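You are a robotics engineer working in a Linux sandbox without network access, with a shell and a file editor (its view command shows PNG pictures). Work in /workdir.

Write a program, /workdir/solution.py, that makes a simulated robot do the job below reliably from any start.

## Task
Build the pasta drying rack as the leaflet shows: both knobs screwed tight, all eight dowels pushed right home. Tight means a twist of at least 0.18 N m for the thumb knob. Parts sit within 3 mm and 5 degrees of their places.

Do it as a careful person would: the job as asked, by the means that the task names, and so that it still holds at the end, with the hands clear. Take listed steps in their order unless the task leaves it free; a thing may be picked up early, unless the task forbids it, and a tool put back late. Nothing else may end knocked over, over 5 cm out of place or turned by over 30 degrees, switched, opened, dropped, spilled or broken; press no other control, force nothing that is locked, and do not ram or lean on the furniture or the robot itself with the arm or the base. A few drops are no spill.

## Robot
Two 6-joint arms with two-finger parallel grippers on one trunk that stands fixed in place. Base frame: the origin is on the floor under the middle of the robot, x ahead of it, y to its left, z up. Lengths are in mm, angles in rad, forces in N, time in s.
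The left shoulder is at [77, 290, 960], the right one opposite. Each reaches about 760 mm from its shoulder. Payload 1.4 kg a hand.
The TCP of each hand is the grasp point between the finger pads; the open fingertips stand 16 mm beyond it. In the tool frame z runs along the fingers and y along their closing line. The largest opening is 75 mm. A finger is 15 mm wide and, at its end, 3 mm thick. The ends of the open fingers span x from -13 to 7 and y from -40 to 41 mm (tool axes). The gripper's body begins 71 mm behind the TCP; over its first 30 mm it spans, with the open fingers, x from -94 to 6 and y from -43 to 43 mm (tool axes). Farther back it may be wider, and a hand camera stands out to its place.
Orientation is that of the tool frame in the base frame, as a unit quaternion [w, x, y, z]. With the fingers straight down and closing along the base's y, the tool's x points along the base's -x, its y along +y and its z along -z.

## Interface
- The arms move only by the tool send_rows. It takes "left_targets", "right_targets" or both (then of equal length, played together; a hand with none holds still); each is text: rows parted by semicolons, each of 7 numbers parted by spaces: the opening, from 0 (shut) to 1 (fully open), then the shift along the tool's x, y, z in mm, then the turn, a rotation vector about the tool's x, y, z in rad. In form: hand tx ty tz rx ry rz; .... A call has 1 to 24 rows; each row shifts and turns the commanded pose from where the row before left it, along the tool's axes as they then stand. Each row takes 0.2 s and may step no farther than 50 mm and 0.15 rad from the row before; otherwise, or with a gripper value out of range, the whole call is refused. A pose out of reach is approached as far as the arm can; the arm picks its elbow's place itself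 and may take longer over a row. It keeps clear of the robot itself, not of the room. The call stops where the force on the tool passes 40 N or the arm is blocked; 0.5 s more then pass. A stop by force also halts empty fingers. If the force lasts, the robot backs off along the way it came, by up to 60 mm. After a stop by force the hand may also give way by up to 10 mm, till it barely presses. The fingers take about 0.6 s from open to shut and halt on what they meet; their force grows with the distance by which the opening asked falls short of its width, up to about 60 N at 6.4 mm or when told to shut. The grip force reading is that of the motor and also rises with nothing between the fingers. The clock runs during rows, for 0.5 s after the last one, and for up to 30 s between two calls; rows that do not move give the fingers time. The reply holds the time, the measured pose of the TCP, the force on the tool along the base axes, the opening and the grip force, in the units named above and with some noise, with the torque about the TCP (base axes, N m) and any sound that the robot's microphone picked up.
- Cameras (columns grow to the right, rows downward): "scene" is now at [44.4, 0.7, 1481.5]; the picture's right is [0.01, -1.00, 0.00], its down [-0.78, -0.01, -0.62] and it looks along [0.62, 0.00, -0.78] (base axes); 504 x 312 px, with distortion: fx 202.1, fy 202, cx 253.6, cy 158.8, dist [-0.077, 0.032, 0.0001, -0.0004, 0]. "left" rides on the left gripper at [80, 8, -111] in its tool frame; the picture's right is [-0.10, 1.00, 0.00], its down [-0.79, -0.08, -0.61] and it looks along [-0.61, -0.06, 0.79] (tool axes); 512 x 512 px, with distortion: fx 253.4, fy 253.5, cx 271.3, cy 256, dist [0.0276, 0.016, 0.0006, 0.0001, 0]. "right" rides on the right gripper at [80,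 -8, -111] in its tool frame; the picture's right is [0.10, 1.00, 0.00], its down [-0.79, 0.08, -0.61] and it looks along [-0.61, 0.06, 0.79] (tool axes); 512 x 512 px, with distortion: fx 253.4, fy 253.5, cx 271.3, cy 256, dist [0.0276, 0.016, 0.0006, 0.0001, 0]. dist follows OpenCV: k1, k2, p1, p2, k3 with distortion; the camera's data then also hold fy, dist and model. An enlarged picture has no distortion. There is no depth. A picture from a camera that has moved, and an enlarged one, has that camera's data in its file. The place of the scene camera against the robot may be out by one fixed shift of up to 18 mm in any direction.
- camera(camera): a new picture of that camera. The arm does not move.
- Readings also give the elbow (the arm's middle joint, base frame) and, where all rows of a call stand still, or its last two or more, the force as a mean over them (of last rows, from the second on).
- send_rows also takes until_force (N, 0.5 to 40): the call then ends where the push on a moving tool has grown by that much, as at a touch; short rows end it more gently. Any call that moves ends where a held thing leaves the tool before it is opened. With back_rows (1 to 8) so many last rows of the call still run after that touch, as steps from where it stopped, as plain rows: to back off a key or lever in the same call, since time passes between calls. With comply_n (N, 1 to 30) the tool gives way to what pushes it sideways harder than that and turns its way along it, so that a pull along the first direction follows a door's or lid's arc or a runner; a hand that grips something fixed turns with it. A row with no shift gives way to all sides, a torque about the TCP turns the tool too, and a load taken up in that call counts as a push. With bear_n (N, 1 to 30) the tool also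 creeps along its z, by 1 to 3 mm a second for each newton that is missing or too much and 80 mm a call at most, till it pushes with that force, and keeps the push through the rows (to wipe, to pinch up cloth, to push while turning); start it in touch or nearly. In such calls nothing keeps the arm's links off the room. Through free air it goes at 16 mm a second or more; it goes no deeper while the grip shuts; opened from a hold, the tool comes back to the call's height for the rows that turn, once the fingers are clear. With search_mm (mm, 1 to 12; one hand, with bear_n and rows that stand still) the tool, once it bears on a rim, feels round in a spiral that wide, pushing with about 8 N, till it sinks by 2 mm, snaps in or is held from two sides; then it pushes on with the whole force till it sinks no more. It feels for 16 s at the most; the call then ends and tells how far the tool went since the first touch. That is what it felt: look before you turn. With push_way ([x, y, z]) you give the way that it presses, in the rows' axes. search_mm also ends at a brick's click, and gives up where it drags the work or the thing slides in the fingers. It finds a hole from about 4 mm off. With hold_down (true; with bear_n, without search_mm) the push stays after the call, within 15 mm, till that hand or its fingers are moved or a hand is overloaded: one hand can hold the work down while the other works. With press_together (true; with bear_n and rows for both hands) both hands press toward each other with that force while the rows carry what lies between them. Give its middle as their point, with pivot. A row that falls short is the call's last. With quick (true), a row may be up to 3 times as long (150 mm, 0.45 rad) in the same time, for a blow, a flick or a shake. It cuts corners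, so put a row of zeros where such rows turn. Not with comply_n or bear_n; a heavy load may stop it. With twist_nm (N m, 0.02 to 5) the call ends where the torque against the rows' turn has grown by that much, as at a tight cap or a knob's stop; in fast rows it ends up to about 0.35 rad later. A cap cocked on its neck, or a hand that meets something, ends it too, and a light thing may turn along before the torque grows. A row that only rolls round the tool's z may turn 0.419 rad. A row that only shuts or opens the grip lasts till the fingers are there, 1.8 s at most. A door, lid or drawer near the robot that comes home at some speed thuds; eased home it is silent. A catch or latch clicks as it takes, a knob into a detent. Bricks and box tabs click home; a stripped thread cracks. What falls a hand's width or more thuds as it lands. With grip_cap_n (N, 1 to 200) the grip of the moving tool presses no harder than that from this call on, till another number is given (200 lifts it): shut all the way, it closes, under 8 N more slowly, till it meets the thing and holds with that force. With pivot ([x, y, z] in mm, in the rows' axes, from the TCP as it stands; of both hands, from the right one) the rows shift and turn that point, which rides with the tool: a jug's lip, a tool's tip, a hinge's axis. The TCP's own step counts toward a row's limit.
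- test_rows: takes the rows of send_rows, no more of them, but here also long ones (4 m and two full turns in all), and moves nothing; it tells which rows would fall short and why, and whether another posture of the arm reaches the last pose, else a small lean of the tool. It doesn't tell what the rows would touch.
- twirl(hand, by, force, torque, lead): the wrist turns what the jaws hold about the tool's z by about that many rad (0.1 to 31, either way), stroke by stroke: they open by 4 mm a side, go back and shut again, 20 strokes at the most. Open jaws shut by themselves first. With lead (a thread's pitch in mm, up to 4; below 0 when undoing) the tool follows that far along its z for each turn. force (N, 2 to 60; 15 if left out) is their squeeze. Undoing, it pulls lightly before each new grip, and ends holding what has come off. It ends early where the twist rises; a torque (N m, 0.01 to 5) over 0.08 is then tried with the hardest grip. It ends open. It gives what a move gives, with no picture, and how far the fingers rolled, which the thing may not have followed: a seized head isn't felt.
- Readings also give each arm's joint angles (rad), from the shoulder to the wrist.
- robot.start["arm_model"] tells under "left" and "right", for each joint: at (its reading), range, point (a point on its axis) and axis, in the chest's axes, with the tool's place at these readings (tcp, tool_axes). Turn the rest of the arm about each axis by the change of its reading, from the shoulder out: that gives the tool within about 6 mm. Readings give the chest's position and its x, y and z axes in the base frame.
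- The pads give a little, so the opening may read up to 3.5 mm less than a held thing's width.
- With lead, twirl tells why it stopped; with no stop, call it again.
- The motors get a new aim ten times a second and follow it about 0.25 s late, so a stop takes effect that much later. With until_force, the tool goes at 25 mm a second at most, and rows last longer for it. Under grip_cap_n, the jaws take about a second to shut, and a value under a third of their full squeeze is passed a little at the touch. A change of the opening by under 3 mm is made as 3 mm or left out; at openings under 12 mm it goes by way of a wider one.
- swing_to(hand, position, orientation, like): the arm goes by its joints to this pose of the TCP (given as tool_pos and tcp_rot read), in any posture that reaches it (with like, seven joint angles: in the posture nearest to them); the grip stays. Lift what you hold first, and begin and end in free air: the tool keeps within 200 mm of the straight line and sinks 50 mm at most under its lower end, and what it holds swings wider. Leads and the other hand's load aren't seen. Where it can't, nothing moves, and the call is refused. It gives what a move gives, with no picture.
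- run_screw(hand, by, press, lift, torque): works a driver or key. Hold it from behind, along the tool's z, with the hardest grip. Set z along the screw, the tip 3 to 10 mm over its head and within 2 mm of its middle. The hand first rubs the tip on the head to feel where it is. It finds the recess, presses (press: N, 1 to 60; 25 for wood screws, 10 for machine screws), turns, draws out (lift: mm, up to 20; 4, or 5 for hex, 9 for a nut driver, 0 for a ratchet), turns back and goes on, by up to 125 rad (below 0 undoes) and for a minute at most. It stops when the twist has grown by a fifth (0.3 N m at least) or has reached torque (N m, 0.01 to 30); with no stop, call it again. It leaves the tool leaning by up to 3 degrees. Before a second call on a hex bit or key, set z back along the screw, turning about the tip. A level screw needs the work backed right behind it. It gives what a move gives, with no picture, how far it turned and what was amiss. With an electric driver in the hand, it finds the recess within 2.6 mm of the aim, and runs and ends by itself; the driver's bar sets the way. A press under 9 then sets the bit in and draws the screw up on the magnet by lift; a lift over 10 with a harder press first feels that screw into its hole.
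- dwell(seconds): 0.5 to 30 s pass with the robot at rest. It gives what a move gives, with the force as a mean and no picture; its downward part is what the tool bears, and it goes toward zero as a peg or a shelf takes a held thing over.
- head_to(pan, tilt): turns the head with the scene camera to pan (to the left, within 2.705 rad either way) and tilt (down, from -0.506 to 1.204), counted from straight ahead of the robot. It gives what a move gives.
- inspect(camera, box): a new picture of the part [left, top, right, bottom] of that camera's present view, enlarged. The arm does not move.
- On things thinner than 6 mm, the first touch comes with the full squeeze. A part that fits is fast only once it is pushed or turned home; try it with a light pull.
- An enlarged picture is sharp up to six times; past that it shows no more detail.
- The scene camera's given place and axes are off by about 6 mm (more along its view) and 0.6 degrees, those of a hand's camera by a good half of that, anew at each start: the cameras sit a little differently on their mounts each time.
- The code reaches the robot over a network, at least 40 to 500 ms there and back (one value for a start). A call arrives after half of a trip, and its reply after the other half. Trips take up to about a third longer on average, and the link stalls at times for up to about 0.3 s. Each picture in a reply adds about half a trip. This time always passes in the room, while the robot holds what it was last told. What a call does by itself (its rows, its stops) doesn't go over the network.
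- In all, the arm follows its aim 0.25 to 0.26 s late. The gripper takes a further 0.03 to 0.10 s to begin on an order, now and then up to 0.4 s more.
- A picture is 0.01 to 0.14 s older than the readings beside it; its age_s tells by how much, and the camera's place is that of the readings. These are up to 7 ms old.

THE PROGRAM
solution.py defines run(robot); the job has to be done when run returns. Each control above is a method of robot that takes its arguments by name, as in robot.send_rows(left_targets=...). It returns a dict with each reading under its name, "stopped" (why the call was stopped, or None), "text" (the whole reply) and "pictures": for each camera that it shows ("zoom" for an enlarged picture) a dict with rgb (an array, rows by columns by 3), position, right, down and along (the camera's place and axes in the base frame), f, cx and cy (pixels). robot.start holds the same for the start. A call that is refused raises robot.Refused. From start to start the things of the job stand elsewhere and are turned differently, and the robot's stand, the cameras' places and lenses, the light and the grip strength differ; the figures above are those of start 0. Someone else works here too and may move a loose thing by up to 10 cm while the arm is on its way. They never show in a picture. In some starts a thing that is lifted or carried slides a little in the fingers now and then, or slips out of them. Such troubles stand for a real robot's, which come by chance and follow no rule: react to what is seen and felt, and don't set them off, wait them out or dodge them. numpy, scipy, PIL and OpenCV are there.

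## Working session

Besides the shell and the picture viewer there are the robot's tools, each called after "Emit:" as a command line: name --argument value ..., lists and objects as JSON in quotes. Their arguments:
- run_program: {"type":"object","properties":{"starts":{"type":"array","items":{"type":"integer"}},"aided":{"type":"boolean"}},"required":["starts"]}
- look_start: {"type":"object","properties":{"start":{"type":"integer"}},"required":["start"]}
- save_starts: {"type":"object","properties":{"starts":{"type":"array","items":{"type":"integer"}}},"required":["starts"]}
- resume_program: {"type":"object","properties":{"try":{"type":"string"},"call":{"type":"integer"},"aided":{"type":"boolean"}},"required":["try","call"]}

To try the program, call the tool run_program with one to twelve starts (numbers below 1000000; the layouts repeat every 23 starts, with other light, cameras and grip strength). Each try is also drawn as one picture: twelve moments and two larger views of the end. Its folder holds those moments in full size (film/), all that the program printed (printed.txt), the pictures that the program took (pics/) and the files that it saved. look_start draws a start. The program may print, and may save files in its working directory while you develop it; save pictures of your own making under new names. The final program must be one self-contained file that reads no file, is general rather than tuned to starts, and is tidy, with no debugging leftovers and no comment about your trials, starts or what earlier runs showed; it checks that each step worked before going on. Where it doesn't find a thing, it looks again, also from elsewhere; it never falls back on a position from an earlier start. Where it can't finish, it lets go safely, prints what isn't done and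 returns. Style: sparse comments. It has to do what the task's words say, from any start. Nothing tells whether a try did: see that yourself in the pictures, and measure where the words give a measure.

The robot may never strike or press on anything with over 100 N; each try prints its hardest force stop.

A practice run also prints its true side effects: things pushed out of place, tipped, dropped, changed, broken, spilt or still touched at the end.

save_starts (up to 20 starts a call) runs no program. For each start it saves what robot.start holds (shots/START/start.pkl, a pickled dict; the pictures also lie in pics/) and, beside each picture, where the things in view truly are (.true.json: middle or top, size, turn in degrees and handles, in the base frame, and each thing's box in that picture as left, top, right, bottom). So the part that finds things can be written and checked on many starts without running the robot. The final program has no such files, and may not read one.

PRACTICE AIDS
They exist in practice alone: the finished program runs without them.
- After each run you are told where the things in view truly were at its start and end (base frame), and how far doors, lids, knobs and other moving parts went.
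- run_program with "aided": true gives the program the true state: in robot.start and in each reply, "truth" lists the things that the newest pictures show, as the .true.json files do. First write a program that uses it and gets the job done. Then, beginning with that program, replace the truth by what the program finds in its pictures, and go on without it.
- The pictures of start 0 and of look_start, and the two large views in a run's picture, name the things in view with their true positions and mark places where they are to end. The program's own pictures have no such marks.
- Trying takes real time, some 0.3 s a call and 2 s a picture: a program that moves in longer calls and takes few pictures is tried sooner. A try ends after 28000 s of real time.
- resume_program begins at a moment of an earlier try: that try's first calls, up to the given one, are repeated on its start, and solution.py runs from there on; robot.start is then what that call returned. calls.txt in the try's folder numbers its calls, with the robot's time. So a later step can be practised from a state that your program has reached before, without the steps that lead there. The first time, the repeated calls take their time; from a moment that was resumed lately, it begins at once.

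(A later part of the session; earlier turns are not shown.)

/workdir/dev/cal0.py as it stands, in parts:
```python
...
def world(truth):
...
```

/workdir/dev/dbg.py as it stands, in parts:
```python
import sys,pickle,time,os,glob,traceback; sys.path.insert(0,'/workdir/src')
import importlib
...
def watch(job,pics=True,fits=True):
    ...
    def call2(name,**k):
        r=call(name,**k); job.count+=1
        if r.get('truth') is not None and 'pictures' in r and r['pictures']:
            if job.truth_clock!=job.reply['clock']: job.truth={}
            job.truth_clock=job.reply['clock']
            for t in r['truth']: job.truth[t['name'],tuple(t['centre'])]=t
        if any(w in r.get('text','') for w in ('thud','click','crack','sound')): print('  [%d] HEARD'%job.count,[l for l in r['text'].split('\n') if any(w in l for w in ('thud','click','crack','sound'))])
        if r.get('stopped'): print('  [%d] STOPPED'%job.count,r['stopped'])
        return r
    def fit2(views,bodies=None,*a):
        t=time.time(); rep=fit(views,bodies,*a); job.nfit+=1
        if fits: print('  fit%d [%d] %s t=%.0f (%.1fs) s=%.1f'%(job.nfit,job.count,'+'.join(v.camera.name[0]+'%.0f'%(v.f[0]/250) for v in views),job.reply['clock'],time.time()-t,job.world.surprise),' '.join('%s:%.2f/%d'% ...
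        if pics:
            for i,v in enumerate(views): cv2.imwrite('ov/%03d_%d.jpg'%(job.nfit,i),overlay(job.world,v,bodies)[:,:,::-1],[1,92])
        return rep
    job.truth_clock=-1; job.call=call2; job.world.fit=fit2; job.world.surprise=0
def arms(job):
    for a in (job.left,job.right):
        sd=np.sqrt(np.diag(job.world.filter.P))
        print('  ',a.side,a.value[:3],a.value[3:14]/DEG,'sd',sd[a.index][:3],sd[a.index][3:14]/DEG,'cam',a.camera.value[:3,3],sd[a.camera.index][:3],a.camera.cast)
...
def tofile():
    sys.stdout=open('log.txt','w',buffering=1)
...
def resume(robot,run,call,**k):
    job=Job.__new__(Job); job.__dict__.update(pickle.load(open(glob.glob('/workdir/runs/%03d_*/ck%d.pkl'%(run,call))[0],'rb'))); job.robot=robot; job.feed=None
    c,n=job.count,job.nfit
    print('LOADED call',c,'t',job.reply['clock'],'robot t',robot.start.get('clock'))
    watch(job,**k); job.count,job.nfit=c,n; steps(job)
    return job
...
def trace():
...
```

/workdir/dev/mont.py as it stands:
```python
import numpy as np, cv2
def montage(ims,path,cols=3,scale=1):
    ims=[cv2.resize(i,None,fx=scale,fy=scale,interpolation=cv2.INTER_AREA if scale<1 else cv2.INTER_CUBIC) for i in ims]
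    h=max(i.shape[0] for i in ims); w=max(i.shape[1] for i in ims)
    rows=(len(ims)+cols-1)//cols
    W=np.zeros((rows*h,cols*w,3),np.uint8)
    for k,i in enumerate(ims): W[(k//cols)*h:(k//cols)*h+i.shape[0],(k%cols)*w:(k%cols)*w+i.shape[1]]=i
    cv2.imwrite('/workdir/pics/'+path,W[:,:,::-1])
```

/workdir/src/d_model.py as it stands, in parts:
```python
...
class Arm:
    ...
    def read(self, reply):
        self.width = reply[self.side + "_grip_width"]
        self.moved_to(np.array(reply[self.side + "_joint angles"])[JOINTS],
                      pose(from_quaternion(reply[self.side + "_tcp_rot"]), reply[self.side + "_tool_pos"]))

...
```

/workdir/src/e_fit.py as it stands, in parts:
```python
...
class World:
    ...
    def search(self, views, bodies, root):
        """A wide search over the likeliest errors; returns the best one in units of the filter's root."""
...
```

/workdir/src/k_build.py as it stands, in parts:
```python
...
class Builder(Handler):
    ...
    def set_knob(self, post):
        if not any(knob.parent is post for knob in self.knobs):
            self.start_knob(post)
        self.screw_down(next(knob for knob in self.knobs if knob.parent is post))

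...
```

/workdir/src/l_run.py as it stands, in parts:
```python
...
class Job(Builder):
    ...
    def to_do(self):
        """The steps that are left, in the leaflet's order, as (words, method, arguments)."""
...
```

View /workdir/runs/038_start12/film.png

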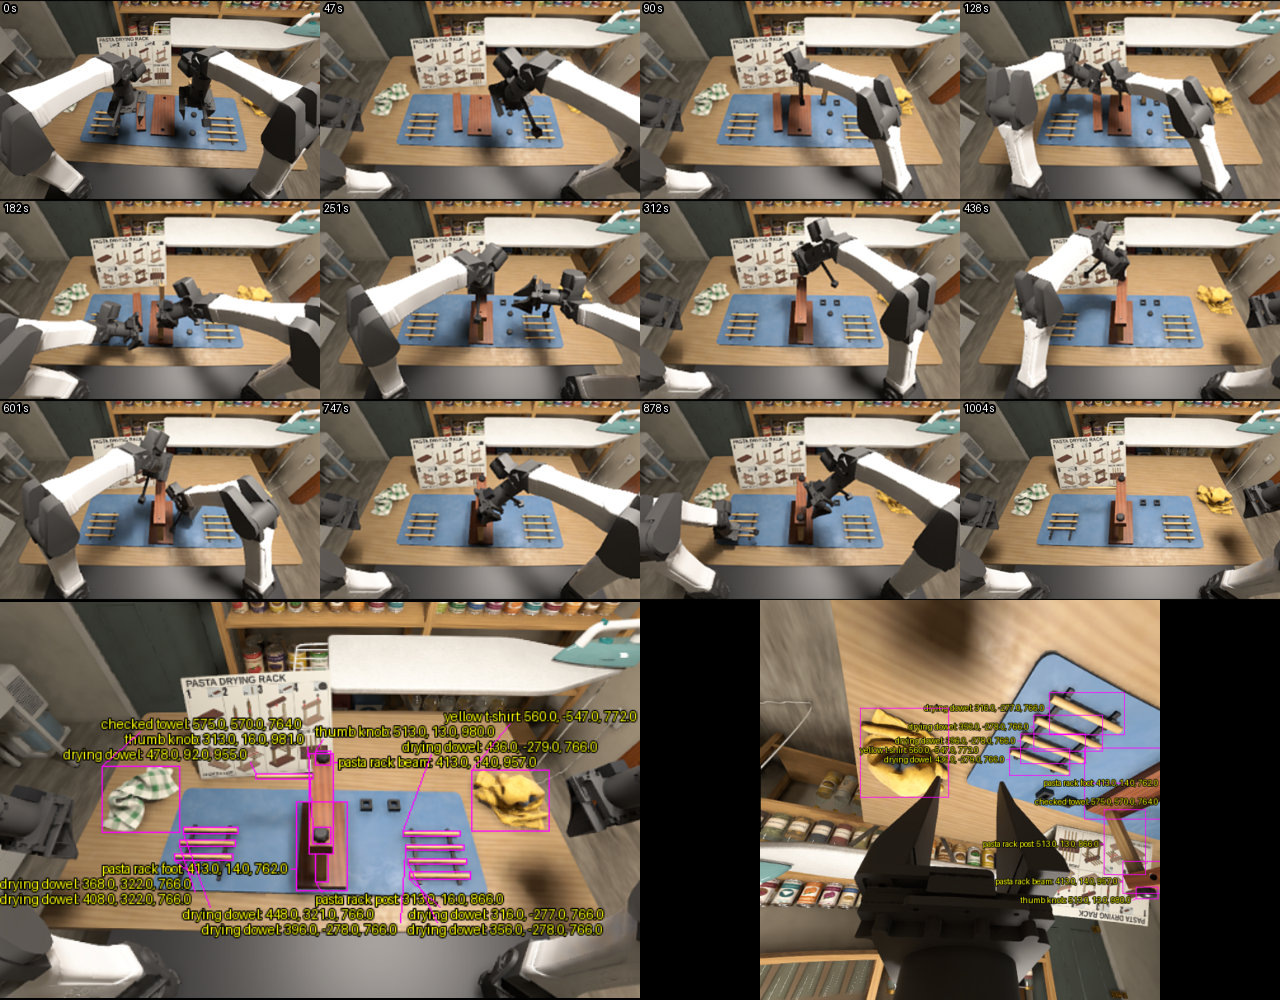

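```bash
cd /workdir/runs; grep -v "^  \[.*F0 out\|sighting" 038_start14/log.txt | sed -n '/call 468 /,$p' | cut -c1-220 | head -70; sed -n 500,537p 038_start14/calls.txt | tr '\n' ';'
```

```text
STEP set_knob [] call 468 t 615 real 465
   plan right knob [ 486.   -175.45  752.12] 15 0 14 0.16
  fit213 [471] r5+s5 t=619 (0.2s) s=1.8 fo:1.00/35 be:0.99/70 po:1.00/2 kn:0.94/154
  fit214 [471] r5+s5 t=619 (0.2s) s=1.5 fo:1.00/35 be:0.99/70 po:1.00/2 kn:0.92/153
  fit215 [483] l5+r4+s5 t=637 (0.3s) s=2.3 kn:0.97/138 fo:1.00/35 be:0.93/406 po:0.91/24
  fit216 [483] l5+r4+s5 t=637 (0.3s) s=2.1 kn:0.96/139 fo:1.00/35 be:0.93/409 po:0.85/24
  fit217 [483] l5+r4+s5 t=637 (0.3s) s=2.1 kn:0.97/140 fo:1.00/35 be:0.92/412 po:1.00/23
   look dist 22.9 aside [-1.7 15.8 -0. ] doubt 0.50 in hand [ 7.2 -0.  15.6] [  -0.6 -139.8   -0.1]
  fit218 [486] l3+r2+s5 t=637 (0.3s) s=2.9 kn:0.98/79 fo:1.00/51 be:0.96/523 po:0.69/48
  fit219 [486] l3+r2+s5 t=637 (0.3s) s=2.8 kn:0.98/81 fo:1.00/51 be:0.95/525 po:1.00/48
   look dist 23.2 aside [ 0.1 16.7 -0. ] doubt 0.66 in hand [ 8.5 -0.  14.1] [  -0.6 -139.2   -0.1]
  fit220 [490] l3+r2+s5 t=643 (0.3s) s=1.5 kn:0.97/92 fo:1.00/72 be:0.97/496 po:1.00/5 po:1.00/54
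  fit221 [490] l3+r2+s5 t=643 (0.3s) s=1.5 kn:0.96/92 fo:1.00/72 be:0.97/496 po:1.00/5 po:1.00/54
   look dist 23.1 aside [ 0.3 16.6 -0. ] doubt 0.60 in hand [ 8.5 -0.  14.1] [  -0.5 -139.4   -0.1]
  fit222 [499] l3+r2+s5 t=650 (0.3s) s=1.6 kn:0.98/98 fo:1.00/44 be:0.95/445 po:1.00/56
  fit223 [499] l3+r2+s5 t=650 (0.3s) s=1.5 kn:0.97/98 fo:1.00/44 be:0.96/446 po:1.00/56
   look dist 8.6 aside [ 1.7  1.4 -0. ] doubt 0.56 in hand [ 8.4  0.  14.1] [  -0.5 -139.4   -0. ]
  fit224 [515] l4+r2+s5 t=664 (0.3s) s=5.5 kn:0.94/109 fo:1.00/42 be:0.98/403 po:0.82/59
  fit225 [515] l4+r2+s5 t=664 (0.3s) s=1.7 kn:0.97/109 fo:1.00/42 be:0.98/403 po:1.00/59
   look dist 0.1 aside [ 0.5  0.3 -0. ] doubt 0.78 in hand [ 9.   0.  13.4] [  -0.5 -137.4    0. ]
   knob rests 0.0776264792128155 [ 0.45  0.3  -0.  ]
   turned 66
  fit226 [521] l3+r2+s5 t=671 (0.2s) s=4.0 kn:0.87/85 be:0.61/304
   pull: hand rose 2.61 from 0.63 risen -0.98 aim [-0.04  0.28  4.96]
   swing right 45.0 96.0 0.0
  fit227 [529] r3 t=685 (0.1s) s=2.7 be:0.98/191 po:0.97/30 kn:0.98/90
  fit228 [529] r3 t=685 (0.1s) s=1.7 be:0.98/191 po:0.97/30 kn:0.98/90
   at settle:192 < screw_down:213 < set_knob:256 < step:82 call 530
TROUBLE the right hand is held up
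STEP recover [] call 530 t 687 real 520
   at travel:215 < park:36 < park_both:45 < recover:34 < step:82 call 533
TROUBLE the right arm did not arrive: None
STEP recover [] call 533 t 694 real 521
   at travel:215 < park:36 < park_both:45 < recover:34 < step:82 call 534
TROUBLE the right arm did not arrive: None
STEP recover [] call 534 t 695 real 522
   at travel:215 < park:36 < park_both:45 < recover:34 < step:82 call 535
TROUBLE the right arm did not arrive: None
STEP recover [] call 535 t 696 real 522
   at travel:215 < park:36 < park_both:45 < recover:34 < step:82 call 536
TROUBLE the right arm did not arrive: None
STEP recover [] call 536 t 698 real 523
   at travel:215 < park:36 < park_both:45 < recover:34 < step:82 call 537
TROUBLE the right arm did not arrive: None
Traceback (most recent call last):
  File "/workdir/dev/dbg.py", line 101, in whole
    job.build(); print('FINISHED call',job.count,'t',job.reply['clock'])
    ~~~~~~~~~^^
  File "/workdir/src/l_run.py", line 42, in build
    self.recover()
    ~~~~~~~~~~~~^^
  File "/workdir/dev/dbg.py", line 82, in step
    try: return method(job,*a)
                ~~~~~~^^^^^^^^
  File "/workdir/src/l_run.py", line 34, in recover
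    self.park_both()
    ~~~~~~~~~~~~~~^^
  File "/workdir/src/h_scene.py", line 45, in park_both
    self.park(self.right)
    ~~~~~~~~~^^^^^^^^^^^^
  File "/workdir/src/h_scene.py", line 36, in park
    self.travel(arm, X)
    ~~~~~~~~~~~^^^^^^^^
  File "/workdir/src/g_motion.py", line 215, in travel
    raise Trouble(f"the {arm.side} arm did not arrive: {stopped}")
g_motion.Trouble: the right arm did not arrive: None
500 652.9 s send_rows;501 653.8 s send_rows;502 654.8 s send_rows;503 655.8 s send_rows;504 656.7 s send_rows;505 657.6 s send_rows;506 658.6 s send_rows;507 659.5 s send_rows;508 660.4 s send_rows;509 661.4 s send_rows;510 662.3 s send_rows;511 663.2 s send_rows;512 664.2 s send_rows;513 664.4 s inspect;514 664.8 s inspect;515 665.1 s inspect;516 669.0 s send_rows;517 669.9 s send_rows;518 670.9 s send_rows;519 671.1 s inspect;520 671.4 s inspect;521 671.8 s inspect;522 673.0 s send_rows;523 674.1 s send_rows;524 675.1 s send_rows;525 676.6 s send_rows;526 680.1 s send_rows;527 681.0 s swing_to;528 685.0 s send_rows;529 685.2 s inspect;530 687.3 s send_rows;531 688.7 s send_rows;532 690.2 s send_rows;533 693.8 s send_rows;534 695.1 s send_rows;535 696.4 s send_rows;536 697.8 s send_rows;537 699.3 s send_rows;
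```

```bash
cd /workdir/runs; grep -v "sighting" 038_start12/log.txt | sed -n '/call 546 /,$p' | cut -c1-220 | head -130
```

```text
STEP set_dowel [63.0, 1] call 546 t 871 real 618
   plan left dowel [337.71 323.19 764.14] 53 0 9 0.18
  fit203 [549] l2+s6 t=875 (0.2s) s=2.0 bo:0.99/126 do:0.91/154 do:0.91/112 do:1.00/23 do:0.93/90
  fit204 [549] l2+s6 t=875 (0.2s) s=2.2 bo:0.99/126 do:0.92/155 do:0.91/112 do:1.00/23 do:0.93/90
  fit205 [558] l1+r3+s6 t=889 (0.2s) s=2.1 do:0.91/98 fo:1.00/100 be:0.99/251 po:0.91/11 po:0.97/74 kn:0.97/31
  fit206 [558] l1+r3+s6 t=889 (0.2s) s=1.9 do:0.89/97 fo:1.00/100 be:0.99/252 po:0.91/11 po:0.97/74 kn:0.97/31
  fit207 [558] l1+r3+s6 t=889 (0.3s) s=2.0 do:0.88/100 fo:1.00/100 be:1.00/254 po:0.91/11 po:0.97/74 kn:0.97/31
   look dist 51.6 aside [-1.2  0.  -1.6] doubt 0.45 in hand [ 4.1 -0.   6.8] [   0.1 -164.7    0.4]
  fit208 [561] l4+r3+s6 t=889 (0.2s) s=1.6 do:0.96/36 fo:1.00/31 be:0.99/279 kn:0.97/49
  fit209 [561] l4+r3+s6 t=889 (0.2s) s=1.1 do:0.97/37 fo:1.00/31 be:0.99/281 kn:0.97/49
   look dist 51.3 aside [-0.9  0.  -1.8] doubt 0.32 in hand [ 4.  -0.   6.5] [  -0.  -164.9    0.4]
  [562] F0 out 40.0 dist 40.8 aside [ 0.8 -0.  -1.7] ang [ 0.1  0.  -0.1] trim [0. 0. 0.] [0. 0. 0.] F [-0.5 -0.5  0. ] w 10.8
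  [563] F0 out 38.0 dist 38.9 aside [-0.5  0.  -2.2] ang [0.1 0.1 0.1] trim [ 0.3 -0.  -0.6] [ 0.  0. -0.] F [ 2.2 -1.1  1. ] w 10.8
  [564] F0 out 36.0 dist 36.5 aside [ 1.1 -0.  -1. ] ang [ 0.  -0.2  0.1] trim [ 0.1 -0.  -1.4] [ 0.1  0.  -0. ] F [-2.   0.8 -0.9] w 10.8
  [565] F0 out 34.0 dist 35.8 aside [ 0.7 -0.   1.5] ang [ 0.  -0.4  0.1] trim [ 0.5 -0.  -1.7] [ 0.1 -0.   0. ] F [-2.   0.3 -0.6] w 10.8
  [566] F0 out 32.0 dist 33.4 aside [-0.6  0.  -0.2] ang [ 0.1 -0.1  0.1] trim [ 0.7 -0.  -1.2] [ 0.1 -0.2  0. ] F [-1.2  0.1  0. ] w 10.8
  [567] F0 out 30.0 dist 31.6 aside [ 0.2 -0.  -0.1] ang [ 0.1 -0.1  0.1] trim [ 0.5 -0.  -1.2] [ 0.1 -0.2  0.1] F [-2.9  1.  -1.5] w 10.8
  [568] F0 out 28.0 dist 29.7 aside [ 1.  -0.   0.3] ang [ 0.  -0.2  0.2] trim [ 0.6 -0.  -1.3] [ 0.2 -0.2  0.1] F [-2.1  1.5 -1.1] w 10.8
  [569] F0 out 26.0 dist 27.1 aside [ 0.5 -0.   0.9] ang [-0.3  0.  -0.1] trim [ 0.9 -0.  -1.2] [ 0.2 -0.3  0.2] F [-2.1  1.3 -1. ] w 10.8
  fit210 [572] l4+r3+s6 t=902 (0.2s) s=1.2 do:1.00/24 fo:1.00/24 be:0.99/292 po:1.00/28 kn:0.90/49
  fit211 [572] l4+r3+s6 t=902 (0.2s) s=0.8 do:0.97/27 fo:1.00/24 be:0.99/292 po:1.00/28 kn:0.90/49
   look dist 27.1 aside [ 1.3 -0.   0.7] doubt 0.37 in hand [4.  0.  6.4] [  -0.  -164.8    0.4]
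  [573] F0 out 24.8 dist 25.9 aside [-0.7  0.   0.6] ang [-0.2  0.1 -0.1] trim [ 1.2 -0.  -1. ] [ 0.1 -0.3  0.2] F [-2.   2.2 -0.9] w 10.8
  [574] F0 out 23.6 dist 24.8 aside [-0.2  0.   0.6] ang [-0.2  0.2 -0.2] trim [ 1.1 -0.  -0.9] [ 0.1 -0.3  0.2] F [-2.1  1.3 -1.4] w 10.8
  [575] F0 out 22.4 dist 23.7 aside [-1.5  0.   0.1] ang [-0.2  0.2 -0.2] trim [ 1.  -0.  -0.8] [ 0.  -0.2  0.1] F [-8.6  3.5 -3.3] w 10.8
  [576] F0 out 21.2 dist 22.3 aside [-0.9  0.  -0.7] ang [-0.   0.2 -0.1] trim [ 0.7 -0.  -0.7] [-0.  -0.2  0.1] F [-2.4  1.2 -0.3] w 10.8
  [577] F0 out 19.2 dist 20.2 aside [-0.8  0.  -0.6] ang [-0.   0.3  0.1] trim [ 0.7 -0.  -0.7] [-0.  -0.2  0.1] F [ 2.  -0.5  0.8] w 10.8
  [578] F0 out 17.2 dist 19.0 aside [-1.3  0.  -0.6] ang [-0.   0.3  0.1] trim [ 0.7 -0.  -0.7] [-0.  -0.2  0.1] F [-7.   3.7 -4.1] w 10.8
  [579] F0 out 15.2 dist 17.2 aside [-0.7  0.  -0. ] ang [ 0.   0.1 -0.1] trim [ 0.7 -0.  -0.7] [-0.  -0.2  0.1] F [-1.3  2.6 -0.8] w 10.8
  [580] F0 out 13.2 dist 15.3 aside [-0.6  0.   0.2] ang [-0.1 -0.  -0.1] trim [ 0.7 -0.  -0.7] [-0.  -0.2  0.1] F [-7.4  5.9 -3.5] w 10.8
  fit212 [583] l4+r3+s6 t=912 (0.3s) s=4.5 do:1.00/20 fo:0.92/11 be:0.98/271 po:1.00/25 kn:0.71/35
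  fit213 [583] l4+r3+s6 t=912 (0.3s) s=1.8 do:0.95/20 fo:0.59/11 be:0.99/272 po:1.00/25 kn:0.91/35
   look dist 17.5 aside [-0.4  0.   0.5] doubt 0.42 in hand [4.1 0.  6.4] [  -0.  -164.8    0.4]
  [584] F0 out 23.4 dist 20.5 aside [-0.8  0.   0.4] ang [ 0.2  0.1 -0.3] trim [ 0.7 -0.  -0.7] [-0.  -0.2  0.1] F [ 6.4 -4.1  1.9] w 10.8
  [585] F0 out 35.0 dist 33.3 aside [-1.8  0.   4. ] ang [-0.2 -0.2 -0.3] trim [ 0.7 -0.  -0.7] [-0.  -0.2  0.1] F [ 3.3 -2.8  1.3] w 10.8
  [586] F0 out 33.0 dist 33.3 aside [-1.   0.   0.8] ang [-0.1  0.1 -0.2] trim [ 0.1 -0.   0.7] [-0.1 -0.3 -0. ] F [ 5.1 -3.2 -0.1] w 10.8
  [587] F0 out 31.0 dist 32.7 aside [-0.5  0.   1.1] ang [-0.1  0.1 -0.2] trim [-0.3 -0.   1. ] [-0.1 -0.2 -0.1] F [ 0.6 -0.4 -0.5] w 10.8
  [588] F0 out 29.0 dist 32.5 aside [-0.7  0.   1.1] ang [-0.1  0.1 -0.3] trim [-0.5 -0.   1.3] [-0.2 -0.2 -0.2] F [-1.2  0.9 -0.7] w 10.8
  [589] F0 out 27.0 dist 29.4 aside [ 0.6 -0.   0.6] ang [ 0.1  0.1 -0.1] trim [-0.7 -0.   1.7] [-0.2 -0.2 -0.3] F [ 1.9 -0.2  1.1] w 10.8
  [590] F0 out 25.0 dist 26.4 aside [ 0.7 -0.  -1.9] ang [0.2 0.  0.3] trim [-0.5 -0.   1.9] [-0.2 -0.1 -0.3] F [-2.8  1.4 -0.7] w 10.8
  [591] F0 out 23.8 dist 24.6 aside [ 0.   0.  -2.4] ang [0.1 0.2 0.4] trim [-0.3 -0.   1.5] [-0.1 -0.1 -0.3] F [-2.3  1.6 -0.8] w 10.8
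  [592] F0 out 22.6 dist 24.0 aside [ 0.3  0.  -2.4] ang [0.2 0.1 0.4] trim [-0.3 -0.   0.9] [-0.1 -0.1 -0.2] F [-1.7  1.  -0.7] w 10.8
  [593] F0 out 21.4 dist 22.2 aside [ 0.9 -0.  -2. ] ang [0.2 0.1 0.4] trim [-0.3 -0.   0.4] [-0.  -0.1 -0.1] F [-3.7  2.1 -1.1] w 10.8
  [594] F0 out 19.4 dist 21.4 aside [ 0.4 -0.  -0.8] ang [ 0.1 -0.1  0.3] trim [-0.3 -0.   0.4] [-0.  -0.1 -0.1] F [-2.3  1.7 -1.6] w 10.8
  [595] F0 out 17.4 dist 19.5 aside [ 0.8 -0.  -0.4] ang [0.  0.  0.3] trim [-0.3 -0.   0.4] [-0.  -0.1 -0.1] F [-1.7  1.4 -1.4] w 10.8
  [596] F0 out 15.4 dist 18.2 aside [ 0.1 -0.  -0.2] ang [ 0.1 -0.1  0.3] trim [-0.3 -0.   0.4] [-0.  -0.1 -0.1] F [-2.4  2.2 -1.6] w 10.8
  [597] F0 out 13.4 dist 16.2 aside [ 0.3 -0.   0.3] ang [-0.3  0.1  0.1] trim [-0.3 -0.   0.4] [-0.  -0.1 -0.1] F [-8.4  5.1 -3.8] w 10.8
  [598] F0 out 11.4 dist 13.0 aside [ 0.5 -0.   0.4] ang [-0.3  0.1  0.1] trim [-0.3 -0.   0.4] [-0.  -0.1 -0.1] F [-3.7  2.3 -2.1] w 10.8
  fit214 [601] l4+r3+s6 t=930 (0.3s) s=1.7 do:0.94/19 fo:1.00/10 be:0.99/277 po:1.00/22 kn:0.79/25
  fit215 [601] l4+r3+s6 t=930 (0.2s) s=1.2 do:0.97/18 fo:1.00/10 be:0.99/277 po:1.00/22 kn:0.74/23
   look dist 12.7 aside [ 0.4 -0.   0. ] doubt 0.49 in hand [ 5.3 -0.   5.9] [   0.  -164.5    0.4]
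  [602] F0 out 8.4 dist 10.6 aside [ 0.1 -0.  -0.1] ang [-0.2  0.   0. ] trim [-0.5  0.   0.4] [-0.  -0.1 -0.1] F [-2.9  1.9 -1.3] w 10.8
  [603] F0 out 5.4 dist 7.5 aside [ 0.  -0.   0.3] ang [-0.2  0.   0.1] trim [-0.5  0.   0.4] [-0.  -0.1 -0.1] F [-2.8  1.8 -1.6] w 10.8
  [604] F0 out 2.4 dist 3.9 aside [-0.1  0.   0.4] ang [-0.2 -0.2  0.1] trim [-0.5  0.   0.4] [-0.  -0.1 -0.1] F [-2.5  2.6 -1.1] w 10.8
  [605] F0 out -0.6 dist 2.4 aside [ 0.  -0.   0.2] ang [-0.2 -0.1  0.1] trim [-0.5  0.   0.4] [-0.  -0.1 -0.1] F [-1.5  2.  -1.9] w 10.8
  [606] F0 out -3.6 dist -0.4 aside [ 0.1 -0.   0.1] ang [-0.2 -0.1 -0. ] trim [-0.5  0.   0.4] [-0.  -0.1 -0.1] F [-6.7  4.9 -3. ] w 10.8
  [607] F0.5 out -2.4 dist -1.7 aside [-0.1  0.  -0.1] ang [-0.   0.1  0.1] trim [-0.5  0.   0.4] [-0.  -0.1 -0.1] F [ 2.2 -0.7  1.1] w 10.8
  [608] F0 out -3.2 dist -1.1 aside [ 0.1 -0.   0.2] ang [-0.2 -0.  -0. ] trim [-0.5  0.   0.4] [-0.  -0.1 -0.1] F [-2.7  1.8 -1.2] w 10.8
  fit216 [610] l4+s6 t=939 (0.2s) s=3.4 do:0.85/12 fo:1.00/11 be:0.98/51 po:1.00/17 kn:0.51/6
  fit217 [610] l4+s6 t=939 (0.2s) s=1.6 do:1.00/10 fo:1.00/11 be:0.98/51 po:1.00/17 kn:0.45/7
   look dist 1.1 aside [ 0.   0.  -0.1] doubt 0.59 in hand [ 5.4 -0.   5.9] [   0.  -164.5    0.4]
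  [611] F0.5 out -1.9 dist -0.2 aside [-0.3  0.  -1. ] ang [ 0.   0.1 -0. ] trim [-0.5  0.   0.4] [-0.  -0.1 -0.1] F [ 4.4 -2.9  0.3] w 10.8
  [613] F0.5 out -3.7 dist -1.8 aside [ 0.1  0.  -0.4] ang [ 0.1 -0.   0.1] trim [-0.5  0.   0.6] [-0.  -0.1 -0.1] F [ 1.9 -0.4  0.8] w 10.8
  [614] F0 out -3.3 dist -1.2 aside [-0.5  0.  -0.5] ang [-0.1  0.1 -0.1] trim [-0.5  0.   0.6] [-0.  -0.1 -0.1] F [ 3.9 -1.4  2.8] w 10.8
  fit218 [616] l4+s6 t=948 (0.3s) s=3.3 do:0.96/11 fo:1.00/11 be:0.53/49 po:1.00/18 kn:0.22/3
  fit219 [616] l4+s6 t=948 (0.2s) s=2.2 do:0.95/10 fo:0.67/12 be:0.82/49 po:1.00/18 kn:0.00/2
   look dist 1.5 aside [ 0.1  0.  -0.8] doubt 3.94 in hand [5.6 0.1 7.1] [   0.2 -165.8    0.4]
  [617] F0.5 out -1.5 dist 0.7 aside [-0.   0.  -0.6] ang [ 0.2  0.3 -0.1] trim [-0.5  0.   0.6] [-0.  -0.1 -0.1] F [-7.7  5.7 -3.3] w 10.8
  [619] F0 out -4.5 dist 0.2 aside [ 0.   0.  -0.6] ang [-0.6 -0.1 -0.2] trim [-0.5 -0.   0.9] [-0.  -0.1 -0.1] F [-6.4  5.  -3.3] w 10.8
  [620] F0 out -7.5 dist -0.8 aside [-0.1  0.  -0.9] ang [-0.8  0.  -0.2] trim [-0.5 -0.   0.9] [-0.  -0.1 -0.1] F [ 3.6 -1.   1.4] w 10.8
  [621] F0.5 out -2.8 dist -1.1 aside [ 0.2  0.  -0.6] ang [-0.6  0.3 -0.2] trim [-0.5 -0.   0.9] [-0.  -0.1 -0.1] F [ 3.3 -1.5  2.6] w 10.8
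  [622] F0 out -2.6 dist -0.3 aside [-0.1  0.   0. ] ang [-0.9  0.3 -0.2] trim [-0.5 -0.   0.9] [-0.  -0.1 -0.1] F [-4.9  4.2 -2.8] w 10.8
  fit220 [624] l4+s6 t=958 (0.2s) s=2.3 do:0.84/12 fo:0.70/12 be:0.78/50 po:1.00/19 kn:0.91/3
  fit221 [624] l4+s6 t=958 (0.2s) s=1.2 do:0.84/10 fo:0.70/12 be:0.88/49 po:1.00/19
   look dist 1.5 aside [-0.3  0.  -0.5] doubt 3.86 in hand [5.5 0.1 6.7] [   0.2 -165.6    0.5]
  [625] F0.5 out -1.5 dist 0.8 aside [-0.4  0.  -0.4] ang [-0.8  0.3 -0.5] trim [-0.5 -0.   0.9] [-0.  -0.1 -0.1] F [-1.6  2.1  0.7] w 10.8
  [627] F0 out -4.5 dist 0.8 aside [-0.4  0.  -0.6] ang [-0.6  0.3 -0.4] trim [-0.4 -0.   1.2] [-0.  -0.1 -0.1] F [ 0.4 -0.1  0.2] w 10.8
  [628] F0 out -7.5 dist 0.3 aside [-0.5  0.  -0.3] ang [-0.8 -0.  -0.5] trim [-0.4 -0.   1.2] [-0.  -0.1 -0.1] F [-8.8  7.7 -3.4] w 10.8
  [629] F0.5 out -1.7 dist 0.1 aside [-0.   0.  -0.6] ang [-0.7 -0.  -0.4] trim [-0.4 -0.   1.2] [-0.  -0.1 -0.1] F [-0.7  0.  -0.4] w 10.8
  [630] F0 out -1.4 dist 0.6 aside [-0.2  0.  -0.7] ang [-0.7 -0.  -0.2] trim [-0.4 -0.   1.2] [-0.  -0.1 -0.1] F [ 2.4 -1.9  1.4] w 10.8
  fit222 [632] l4+s6 t=969 (0.2s) s=2.2 do:1.00/11 fo:0.69/12 be:0.79/49 po:1.00/19
  fit223 [632] l4+s6 t=969 (0.2s) s=1.5 do:1.00/11 fo:0.73/12 be:0.87/50 po:1.00/18
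   look dist 1.0 aside [-0.   0.  -0.5] doubt 5.46 in hand [5.5 0.2 6.7] [   0.3 -165.8    0.5]
  [633] F0.5 out -2.0 dist 0.4 aside [-0.4  0.  -0.7] ang [-0.1  0.1 -0.4] trim [-0.4 -0.   1.2] [-0.  -0.1 -0.1] F [ 3.3 -1.7  2. ] w 10.8
   at press_home:138 < set_dowel:269 < step:82 call 634
TROUBLE the dowel would not go home
STEP recover [] call 634 t 975 real 707
  [635] F0 out 4.4 dist 3.2 aside [-0.8  0.  -0.3] ang [-0.2  0.3 -0.1] trim [-0.4 -0.   1.2] [-0.  -0.1 -0.1] F [ 4.7 -3.8  2.3] w 10.8
  [636] F0 out 8.4 dist 8.1 aside [-0.9  0.   0.2] ang [-0.1  0.1  0. ] trim [-0.4 -0.   1.2] [-0.  -0.1 -0.1] F [ 2.5 -1.9  0.9] w 10.8
  [637] F0 out 12.4 dist 9.2 aside [-0.9  0.   0.4] ang [0.2 0.2 0.2] trim [-0.4 -0.   1.2] [-0.  -0.1 -0.1] F [ 3.1 -1.7  0.5] w 10.8
  [638] F0 out 16.4 dist 11.6 aside [-1.3  0.   0.3] ang [0.5 0.2 0.3] trim [-0.4 -0.   1.2] [-0.  -0.1 -0.1] F [ 3.2 -2.6  1.6] w 10.8
  [639] F0 out 20.4 dist 13.8 aside [-1.2  0.   0.4] ang [0.8 0.  0.5] trim [-0.4 -0.   1.2] [-0.  -0.1 -0.1] F [ 5.7 -3.9  1.5] w 10.8
  [640] F0 out 24.4 dist 15.5 aside [-1.2  0.   0.5] ang [1.2 0.1 0.5] trim [-0.4 -0.   1.2] [-0.  -0.1 -0.1] F [ 2.4 -3.7  0.6] w 10.8
  [641] F0 out 28.4 dist 17.6 aside [-1.   0.   0.5] ang [1.6 0.  0.7] trim [-0.4 -0.   1.2] [-0.  -0.1 -0.1] F [ 3.4 -3.1  0.3] w 10.8
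  [642] F0 out 32.4 dist 20.0 aside [-1.2  0.   0.8] ang [ 1.9 -0.1  0.6] trim [-0.4 -0.   1.2] [-0.  -0.1 -0.1] F [ 3.4 -3.8 -1. ] w 10.8
  [643] F0 out 20.0 dist 18.0 aside [-0.6 -0.   0.8] ang [ 1.2 -0.2  0.4] trim [-0.4 -0.   1.2] [-0.  -0.1 -0.1] F [-2.3  0.4 -3.8] w 10.8
   at travel:215 < park:36 < park_both:45 < recover:34 < step:82 call 649
TROUBLE the right arm did not arrive: None
STEP recover [] call 649 t 997 real 720
   at travel:215 < park:36 < park_both:45 < recover:34 < step:82 call 650
TROUBLE the right arm did not arrive: None
STEP recover [] call 650 t 999 real 721
   at travel:215 < park:36 < park_both:45 < recover:34 < step:82 call 651
TROUBLE the right arm did not arrive: None
STEP recover [] call 651 t 1000 real 721
   at travel:215 < park:36 < park_both:45 < recover:34 < step:82 call 652
TROUBLE the right arm did not arrive: None
STEP recover [] call 652 t 1002 real 721
   at travel:215 < park:36 < park_both:45 < recover:34 < step:82 call 653
TROUBLE the right arm did not arrive: None
Traceback (most recent call last):
  File "/workdir/dev/dbg.py", line 101, in whole
    job.build(); print('FINISHED call',job.count,'t',job.reply['clock'])
    ~~~~~~~~~^^
  File "/workdir/src/l_run.py", line 42, in build
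    self.recover()
    ~~~~~~~~~~~~^^
  File "/workdir/dev/dbg.py", line 82, in step
    try: return method(job,*a)
                ~~~~~~^^^^^^^^
  File "/workdir/src/l_run.py", line 34, in recover
    self.park_both()
    ~~~~~~~~~~~~~~^^
  File "/workdir/src/h_scene.py", line 45, in park_both
    self.park(self.right)
    ~~~~~~~~~^^^^^^^^^^^^
  File "/workdir/src/h_scene.py", line 36, in park
    self.travel(arm, X)
    ~~~~~~~~~~~^^^^^^^^
  File "/workdir/src/g_motion.py", line 215, in travel
```

```bash
cd /workdir/dev; python3 - <<'E'
import re
s=open('dbg.py').read()
s=s.replace("glob.glob('/workdir/runs/%03d_*/ck%d.pkl'%(run,call))[0]","glob.glob('/workdir/runs/%s*/ck%d.pkl'%(run,call))[0]")
s=s.replace("""        if r.get('stopped'): print('  [%d] STOPPED'%job.count,r['stopped'])
""","""        if r.get('stopped'): print('  [%d] STOPPED'%job.count,r['stopped'])
        if name in ('send_rows','swing_to'):
            odd=[l for l in r['text'].split('\\n') if l.strip() and not l.startswith(('left_','right_','chest','head','clock','truth'))]
            a=job.world.arms[k.get('hand') or ('left' if 'left_targets' in k else 'right')]
            d,w=gap(a.read_pose,a.aim)
            if VERBOSE or any(re.search('short|reach|limit|clear|block|stop',l) for l in odd) or np.linalg.norm(d)>16: print('  [%d] TEXT'%job.count,a.side,'lag',d.round(1),(w/DEG).round(1),'q',a.q.round(2),odd)
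""")
s=s.replace("import sys,pickle","VERBOSE=False\nimport re,sys,pickle")
open('dbg.py','w').write(s)
E
cat show.py; cat ../solution.py
cat > ../solution.py <<'E'
import sys; sys.path.insert(0,'/workdir/dev')
import dbg
from dbg import *
def run(robot):
    dbg.VERBOSE=True
    tofile(); trace()
    job=resume(robot,'038_start14',468)
    try:
        job.set_knob(job.to_do()[0][2][0])
    except Trouble as t: print(t)
E
```

```text
import sys,glob,cv2
from mont import montage
run=sorted(glob.glob('/workdir/runs/%03d_*'%int(sys.argv[1])))[0]
fs=[]
for a in sys.argv[2:]:
    if a.startswith('p'): fs+=sorted(glob.glob(run+'/pics/%03d_*.png'%int(a[1:])))
    elif '_' in a: n,i=a.split('_'); fs+=glob.glob(run+'/ov/%03d_%s.jpg'%(int(n),i))
    else: fs+=sorted(glob.glob(run+'/ov/%03d_*.jpg'%int(a)))
print([f.split('/')[-1] for f in fs])
montage([cv2.imread(f)[:,:,::-1] for f in fs],'m.png',3 if len(fs)!=4 else 2)
import sys; sys.path.insert(0,'/workdir/dev')
from dbg import *
def run(robot):
    whole(robot)
```

Emit:
resume_program --try "038_start14" --call 468 --aided true

```text
start 14: the program ran to its end; ended at 689 s after 63 calls; force stops 0; side effects: none; picture: runs/039_start14/film.png
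truly, at the start (base frame, mm): pasta rack foot middle [516.0, -36.0, 762.0], turned -90.0 degrees; pasta rack post middle [596.0, -166.0, 864.0], turned -90.0 degrees; pasta rack post middle [596.0, -246.0, 864.0], turned -90.0 degrees; pasta rack beam middle [516.0, 119.0, 767.0], turned -90.0 degrees; drying dowel middle [381.0, 264.0, 766.0], turned -180.0 degrees; drying dowel middle [421.0, 264.0, 766.0], turned -180.0 degrees; drying dowel middle [461.0, 264.0, 766.0], turned -180.0 degrees; drying dowel middle [501.0, 264.0, 766.0], turned -180.0 degrees; drying dowel middle [381.0, -336.0, 766.0], turned -180.0 degrees; drying dowel middle [421.0, -336.0, 766.0], turned -180.0 degrees; drying dowel middle [461.0, -336.0, 766.0], turned -180.0 degrees; drying dowel middle [501.0, -336.0, 766.0], turned -180.0 degrees; thumb knob middle [486.0, -176.0, 760.0], turned -90.0 degrees; thumb knob middle [341.0, -147.0, 760.0], turned -151.0 degrees; checked towel middle [624.0, 520.0, 764.0], its own corners [[522.0, 606.0, 745.0], [599.0, 526.0, 741.0], [743.0, 528.0, 741.0], [658.0, 412.0, 742.0]], 16% lying open
truly, at the end (base frame, mm): pasta rack foot middle [415.0, -15.0, 762.0], turned -86.0 degrees; pasta rack post middle [315.0, -23.0, 866.0], turned 4.0 degrees; pasta rack beam middle [415.0, -15.0, 957.0], turned -86.0 degrees; drying dowel middle [381.0, 264.0, 766.0], turned -180.0 degrees; drying dowel middle [421.0, 264.0, 766.0], turned -180.0 degrees; drying dowel middle [461.0, 264.0, 766.0], turned -180.0 degrees; drying dowel middle [501.0, 264.0, 766.0], turned -180.0 degrees; drying dowel middle [381.0, -336.0, 766.0], turned -180.0 degrees; drying dowel middle [421.0, -336.0, 766.0], turned -180.0 degrees; drying dowel middle [461.0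, -336.0, 766.0], turned -180.0 degrees; drying dowel middle [501.0, -336.0, 766.0], turned -180.0 degrees; thumb knob middle [315.0, -23.0, 986.0], turned -68.0 degrees; thumb knob middle [514.0, -7.0, 981.0], turned 9.0 degrees; blue work board middle [496.0, -36.0, 754.0], turned -90.0 degrees; checked towel middle [624.0, 520.0, 764.0], its own corners [[522.0, 606.0, 745.0], [599.0, 526.0, 741.0], [743.0, 528.0, 741.0], [658.0, 412.0, 742.0]], 16% lying open
```

```bash
cd /workdir/runs; grep -v "F0 out\|sighting\|  fit" 039_start14/log.txt | cut -c1-330 | head -60
```

```text
LOADED call 468 t 614.8 robot t 614.8
STEP set_knob [] call 468 t 615 real 0
   plan right knob [ 486.   -175.45  752.12] 15 0 14 0.16
  [469] TEXT right lag [2.3 7.5 8.3] [ 1.  -3.1 -4.1] q [0.46 0.55 1.96 0.23 2.1  0.78] ["right joints allow a turn about the tool's z of: [1.222, -2.967]"]
  [472] TEXT right lag [3.7 5.6 3.3] [ 1.2 -2.4 -4.1] q [0.41 0.66 1.92 0.12 2.09 0.72] ["right joints allow a turn about the tool's z of: [1.222, -2.793]"]
  [473] TEXT right lag [4.7 7.4 5.2] [ 1.1 -3.  -4.4] q [0.41 0.67 1.91 0.13 2.1  0.78] ["right joints allow a turn about the tool's z of: [1.222, -2.967]"]
  [474] TEXT right lag [4.8 8.5 7. ] [ 0.7 -2.8 -3.9] q [0.42 0.67 1.91 0.13 2.12 0.82] ["right joints allow a turn about the tool's z of: [1.222, -2.967]"]
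  [475] TEXT right lag [3.4 7.6 7.5] [ 0.7 -2.5 -3.7] q [0.43 0.68 1.9  0.13 2.13 0.82] ["right joints allow a turn about the tool's z of: [1.222, -2.967]"]
  [476] TEXT right lag [2.5 7.2 8.2] [ 0.6 -2.2 -3.6] q [0.43 0.68 1.9  0.13 2.13 0.82] ["right joints allow a turn about the tool's z of: [1.222, -2.967]"]
  [477] TEXT right lag [2.5 7.7 8.4] [ 0.9 -2.3 -3.6] q [0.43 0.68 1.9  0.13 2.13 0.82] ["right joints allow a turn about the tool's z of: [1.222, -2.967]"]
  [478] TEXT right lag [ 4.3  6.9 12.3] [ 1.2 -3.  -3.7] q [0.41 0.58 1.87 0.26 2.09 0.73] ["right joints allow a turn about the tool's z of: [1.222, -2.793]"]
  [479] TEXT right lag [-1.1 15.2  6.1] [ 0.9 -2.3 -2.9] q [ 0.72 -0.06  1.82  0.74  1.39 -0.2 ] ["right joints allow a turn about the tool's z of: [2.269, -1.92]"]
  [480] TEXT left lag [ 0.4 -0.8 -0.7] [-0.2 -0.2 -0.1] q [ 1.15 -0.57  2.29  0.37  1.93  0.21] ["left joints allow a turn about the tool's z of: [2.269, -1.92]"]
   look dist 22.4 aside [-1.5 15.6 -0. ] doubt 0.49 in hand [ 7.8 -0.  16.4] [  -0.3 -139.6    0.1]
   look dist 22.7 aside [ 0.2 16.5 -0. ] doubt 0.65 in hand [ 9.  -0.  14.9] [  -0.2 -138.9    0.1]
  [487] TEXT left lag [ 0.5  0.4 -0.1] [ 0.2  0.3 -0. ] q [ 0.39 -0.2   1.98  0.73  0.63 -0.88] ["left joints allow a turn about the tool's z of: [1.047, -3.142]"]
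   look dist 22.7 aside [ 0.4 16.4 -0. ] doubt 0.59 in hand [ 9.  -0.  14.9] [  -0.2 -139.1    0.2]
  [491] TEXT right lag [ 1.5 15.2  4.5] [ 1.3 -3.  -3.4] q [ 0.73 -0.06  1.85  0.72  1.38 -0.2 ] ["right joints allow a turn about the tool's z of: [2.269, -1.92]"]
  [492] TEXT right lag [ 1.9 14.6  4.6] [ 1.3 -2.6 -3.8] q [ 0.75 -0.06  1.87  0.68  1.41 -0.18] ["right joints allow a turn about the tool's z of: [2.269, -1.92]"]
  [493] TEXT right lag [ 2.9 15.3  4.1] [ 1.1 -2.8 -3.9] q [ 0.76 -0.07  1.89  0.65  1.43 -0.16] ["right joints allow a turn about the tool's z of: [2.269, -1.92]"]
  [494] TEXT right lag [ 4.1 15.3  4.8] [ 1.1 -2.8 -3.6] q [ 0.78 -0.07  1.91  0.63  1.45 -0.14] ["right joints allow a turn about the tool's z of: [2.269, -1.92]"]
  [495] TEXT right lag [ 4.3 15.5  2.7] [ 1.1 -2.7 -4. ] q [ 0.78 -0.07  1.91  0.62  1.45 -0.14] ["right joints allow a turn about the tool's z of: [2.269, -1.92]"]
  [496] TEXT right lag [ 4.3 15.3  1.6] [ 0.9 -2.5 -4. ] q [ 0.78 -0.07  1.92  0.61  1.46 -0.13] ["right joints allow a turn about the tool's z of: [2.269, -1.92]"]
   look dist 9.0 aside [ 1.3  1.8 -0. ] doubt 0.55 in hand [ 9.   0.  14.9] [  -0.2 -139.1    0.3]
  [500] TEXT right lag [ 4.4 15.7  1.9] [ 0.9 -2.7 -3.8] q [ 0.78 -0.07  1.92  0.6   1.46 -0.12] ["right joints allow a turn about the tool's z of: [2.269, -1.92]"]
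  [501] TEXT right lag [ 5.  15.8  2.5] [ 0.9 -2.7 -3.9] q [ 0.78 -0.07  1.92  0.6   1.46 -0.12] ["right joints allow a turn about the tool's z of: [2.269, -1.92]"]
  [502] TEXT right lag [ 4.8 15.5  1.6] [ 0.8 -2.8 -4.1] q [ 0.79 -0.07  1.92  0.59  1.46 -0.12] ["right joints allow a turn about the tool's z of: [2.269, -1.92]"]
  [503] TEXT right lag [ 4.9 15.2  3.1] [ 0.8 -2.4 -3.7] q [ 0.79 -0.07  1.94  0.58  1.48 -0.12] ["right joints allow a turn about the tool's z of: [2.269, -1.92]"]
  [504] TEXT right lag [ 4.8 15.3  2.3] [ 0.7 -2.3 -3.8] q [ 0.79 -0.07  1.94  0.57  1.48 -0.12] ["right joints allow a turn about the tool's z of: [2.269, -1.92]"]
  [505] TEXT right lag [ 4.6 15.6  1.9] [ 0.7 -2.3 -3.8] q [ 0.79 -0.07  1.94  0.57  1.48 -0.12] ["right joints allow a turn about the tool's z of: [2.269, -1.92]"]
  [506] TEXT right lag [ 3.9 16.8  1.4] [ 0.9 -2.6 -3.6] q [ 0.79 -0.07  1.95  0.57  1.48 -0.12] ["right joints allow a turn about the tool's z of: [2.269, -1.92]"]
  [507] TEXT right lag [ 4.3 16.3  0.2] [ 0.8 -2.5 -3.6] q [ 0.78 -0.07  1.95  0.57  1.48 -0.12] ["right joints allow a turn about the tool's z of: [2.269, -1.92]"]
  [508] TEXT right lag [ 4.9 16.  -1.5] [ 0.7 -2.4 -3.8] q [ 0.79 -0.07  1.95  0.56  1.48 -0.12] ["right joints allow a turn about the tool's z of: [2.269, -1.92]"]
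  [509] TEXT right lag [ 5.4 15.4 -2.9] [ 0.7 -2.3 -3.8] q [ 0.79 -0.07  1.96  0.56  1.48 -0.12] ["right joints allow a turn about the tool's z of: [2.269, -1.92]"]
  [510] TEXT right lag [ 4.5 14.6 -4. ] [ 0.4 -2.  -3.6] q [ 0.79 -0.07  1.96  0.55  1.48 -0.12] ["right joints allow a turn about the tool's z of: [2.269, -1.92]"]
  [511] TEXT right lag [ 4.3 14.4 -5.5] [ 0.1 -1.8 -3.6] q [ 0.79 -0.08  1.96  0.55  1.48 -0.11] ["right joints allow a turn about the tool's z of: [2.269, -1.92]"]
  [512] TEXT right lag [ 4.1 14.  -7.3] [ 0.  -1.8 -3.7] q [ 0.79 -0.08  1.96  0.54  1.48 -0.11] ["right joints allow a turn about the tool's z of: [2.269, -1.92]"]
   look dist 0.1 aside [ 0.4  0.1 -0. ] doubt 0.81 in hand [ 9.4  0.  14.5] [  -0.2 -136.8    0.3]
   knob rests 0.07765331781931004 [ 0.45  0.11 -0.  ]
  [516] TEXT right lag [0.  7.  0.4] [-1.7 -1.1 -3.7] q [0.99 0.14 1.68 0.98 2.2  1.02] ["right joints allow a turn about the tool's z of: [1.047, -0.175]"]
   turned 66
  [517] TEXT right lag [0.1 7.9 1.8] [-1.5 -1.1 -3.5] q [0.99 0.14 1.67 0.99 2.2  1.03] ["right joints allow a turn about the tool's z of: [1.047, -0.175]"]
  [518] TEXT right lag [-0.5  6.9  3.9] [-1.4 -1.4 -3.3] q [0.99 0.14 1.66 1.   2.2  1.03] ["right joints allow a turn about the tool's z of: [1.047, -0.175]"]
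  [519] TEXT right lag [-0.8  7.3  4.6] [-1.4 -1.4 -3.3] q [0.99 0.15 1.65 1.01 2.2  1.03] ["right joints allow a turn about the tool's z of: [1.047, -0.175]"]
   pull: hand rose 3.03 from 0.66 risen -0.68 aim [-0.16  0.29  7.45]
  [523] TEXT right lag [-0.7  6.9  0.5] [-1.4 -1.4 -3.3] q [0.99 0.15 1.66 0.99 2.2  1.03] ["right joints allow a turn about the tool's z of: [1.047, -0.175]"]
  [524] TEXT right lag [ 1.  11.4  2.9] [-0.1 -2.  -3.4] q [0.99 0.14 1.67 1.   2.2  1.02] ["right joints allow a turn about the tool's z of: [1.047, -0.175]"]
  [525] TEXT right lag [ 1.  11.4  2.9] [-0.1 -2.  -3.4] q [0.99 0.14 1.67 1.   2.2  1.02] ["right joints allow a turn about the tool's z of: [1.047, -0.175]"]
  [526] TEXT right lag [ 1.2 16.5  4.6] [ 1.2 -2.4 -3.4] q [1.03 0.07 1.63 1.16 2.17 1.  ] ["right joints allow a turn about the tool's z of: [1.047, -0.873]"]
   swing right 45.0 96.0 0.0
  [527] TEXT left lag [-0.8  1.3 -0.4] [-0.1  0.2  0.3] q [-0.74 -0.08  1.81  1.18  1.31 -0.92] ["left joints allow a turn about the tool's z of: [1.047, -3.142]"]
  [528] TEXT left lag [-0.7  1.1 -0.3] [-0.1  0.2  0.1] q [-0.75 -0.08  1.81  1.18  1.31 -0.92] []
  [529] TEXT right lag [-1.2 12.7  0.1] [ 1.  -1.7 -3.6] q [ 0.47  0.12  1.59  1.2   0.83 -1.16] ["right joints allow a turn about the tool's z of: [3.316, -0.873]"]
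  [531] TEXT right lag [ 2.2 14.4  0. ] [ 0.7 -2.2 -3.9] q [ 0.55  0.12  1.71  1.    0.85 -1.06] ["right joints allow a turn about the tool's z of: [3.316, -0.873]"]
   at settle:192 < screw_down:213 < set_knob:256 < step:88 call 531
the right hand is held up
```

```bash
cd /workdir/runs; grep -v "F0 out\|sighting\|  fit" 038_start14/log.txt | sed -n '/call 257 /,/call 468 /p' | cut -c1-200 | head -120
```

```text
STEP set_knob [] call 257 t 295 real 218
   plan right knob [ 418.7  -127.5   751.95] 17 1 22 0.14
   look dist 28.3 aside [-1.6  5.8 -0. ] doubt 0.57 in hand [ 8.5 -0.  17.2] [  -0.1 -133.8   -0.6]
   look dist 28.2 aside [-1.7  5.5 -0. ] doubt 0.50 in hand [ 8.6 -0.1 17.1] [  -0.1 -133.7   -0.6]
   look dist 28.4 aside [-1.8  5.2 -0. ] doubt 0.49 in hand [ 8.6 -0.  17. ] [  -0.1 -133.7   -0.6]
   look dist 7.3 aside [ 0.5 -1.6  0. ] doubt 0.47 in hand [ 8.6 -0.  17. ] [  -0.1 -133.7   -0.6]
   look dist 0.6 aside [-0.7 -2.6  0. ] doubt 0.89 in hand [ 9.2 -0.  16.3] [  -0.1 -133.2   -0.6]
   knob rests 0.6107913667722822 [-0.68 -2.55  0.  ]
   look dist 6.5 aside [-4.1 -2.4  0. ] doubt 0.84 in hand [ 8.5 -0.1 17.2] [  -0.1 -133.8   -0.6]
   look dist -0.3 aside [ 0.4  0.4 -0. ] doubt 0.62 in hand [ 8.7 -0.1 16.9] [  -0.  -133.3   -0.6]
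   knob rests -0.337622032349101 [ 0.38  0.38 -0.  ]
   turned 60
   pull: hand rose -0.1 from -0.75 risen -0.71 aim [ 0.06  0.1  14.85]
   swing right 45.0 81.0 -14.999999999999998
   stroke 0 to go 5.33 gap 5.5 trim [-0.03  0.07 -0.52]
   stroke 2 to go 4.8 gap 4.97 trim [-0.26  0.34  0.09]
   stroke 4 to go 4.27 gap 4.36 trim [-0.56  0.52  0.24]
   stroke 6 to go 3.73 gap 3.87 trim [-0.05  0.23  1.01]
   stroke 8 to go 3.2 gap 3.37 trim [-0.28  0.29 -0.04]
   stroke 10 to go 2.67 gap 2.83 trim [-0.15  0.3  -0.35]
   stroke 12 to go 2.13 gap 2.32 trim [-1.27  0.67 -0.13]
   stroke 14 to go 1.6 gap 1.87 trim [-1.37  0.79  1.78]
   stroke 15 to go 1.33 gap 1.57 trim [-1.62  1.32  3.37]
   stroke 16 to go 1.07 gap 1.38 trim [-2.02  2.14  4.35]
   stroke 17 to go 0.8 gap 1.16 trim [-2.08  2.5   3.95]
   stroke 18 to go 0.53 gap 0.86 trim [-1.84  2.74  4.88]
      yaw 78 twist 0.45 free 0.12 -0.06
      yaw 74 twist 0.56 free 0.12 0.09
STEP set_knob [] call 468 t 615 real 465
```

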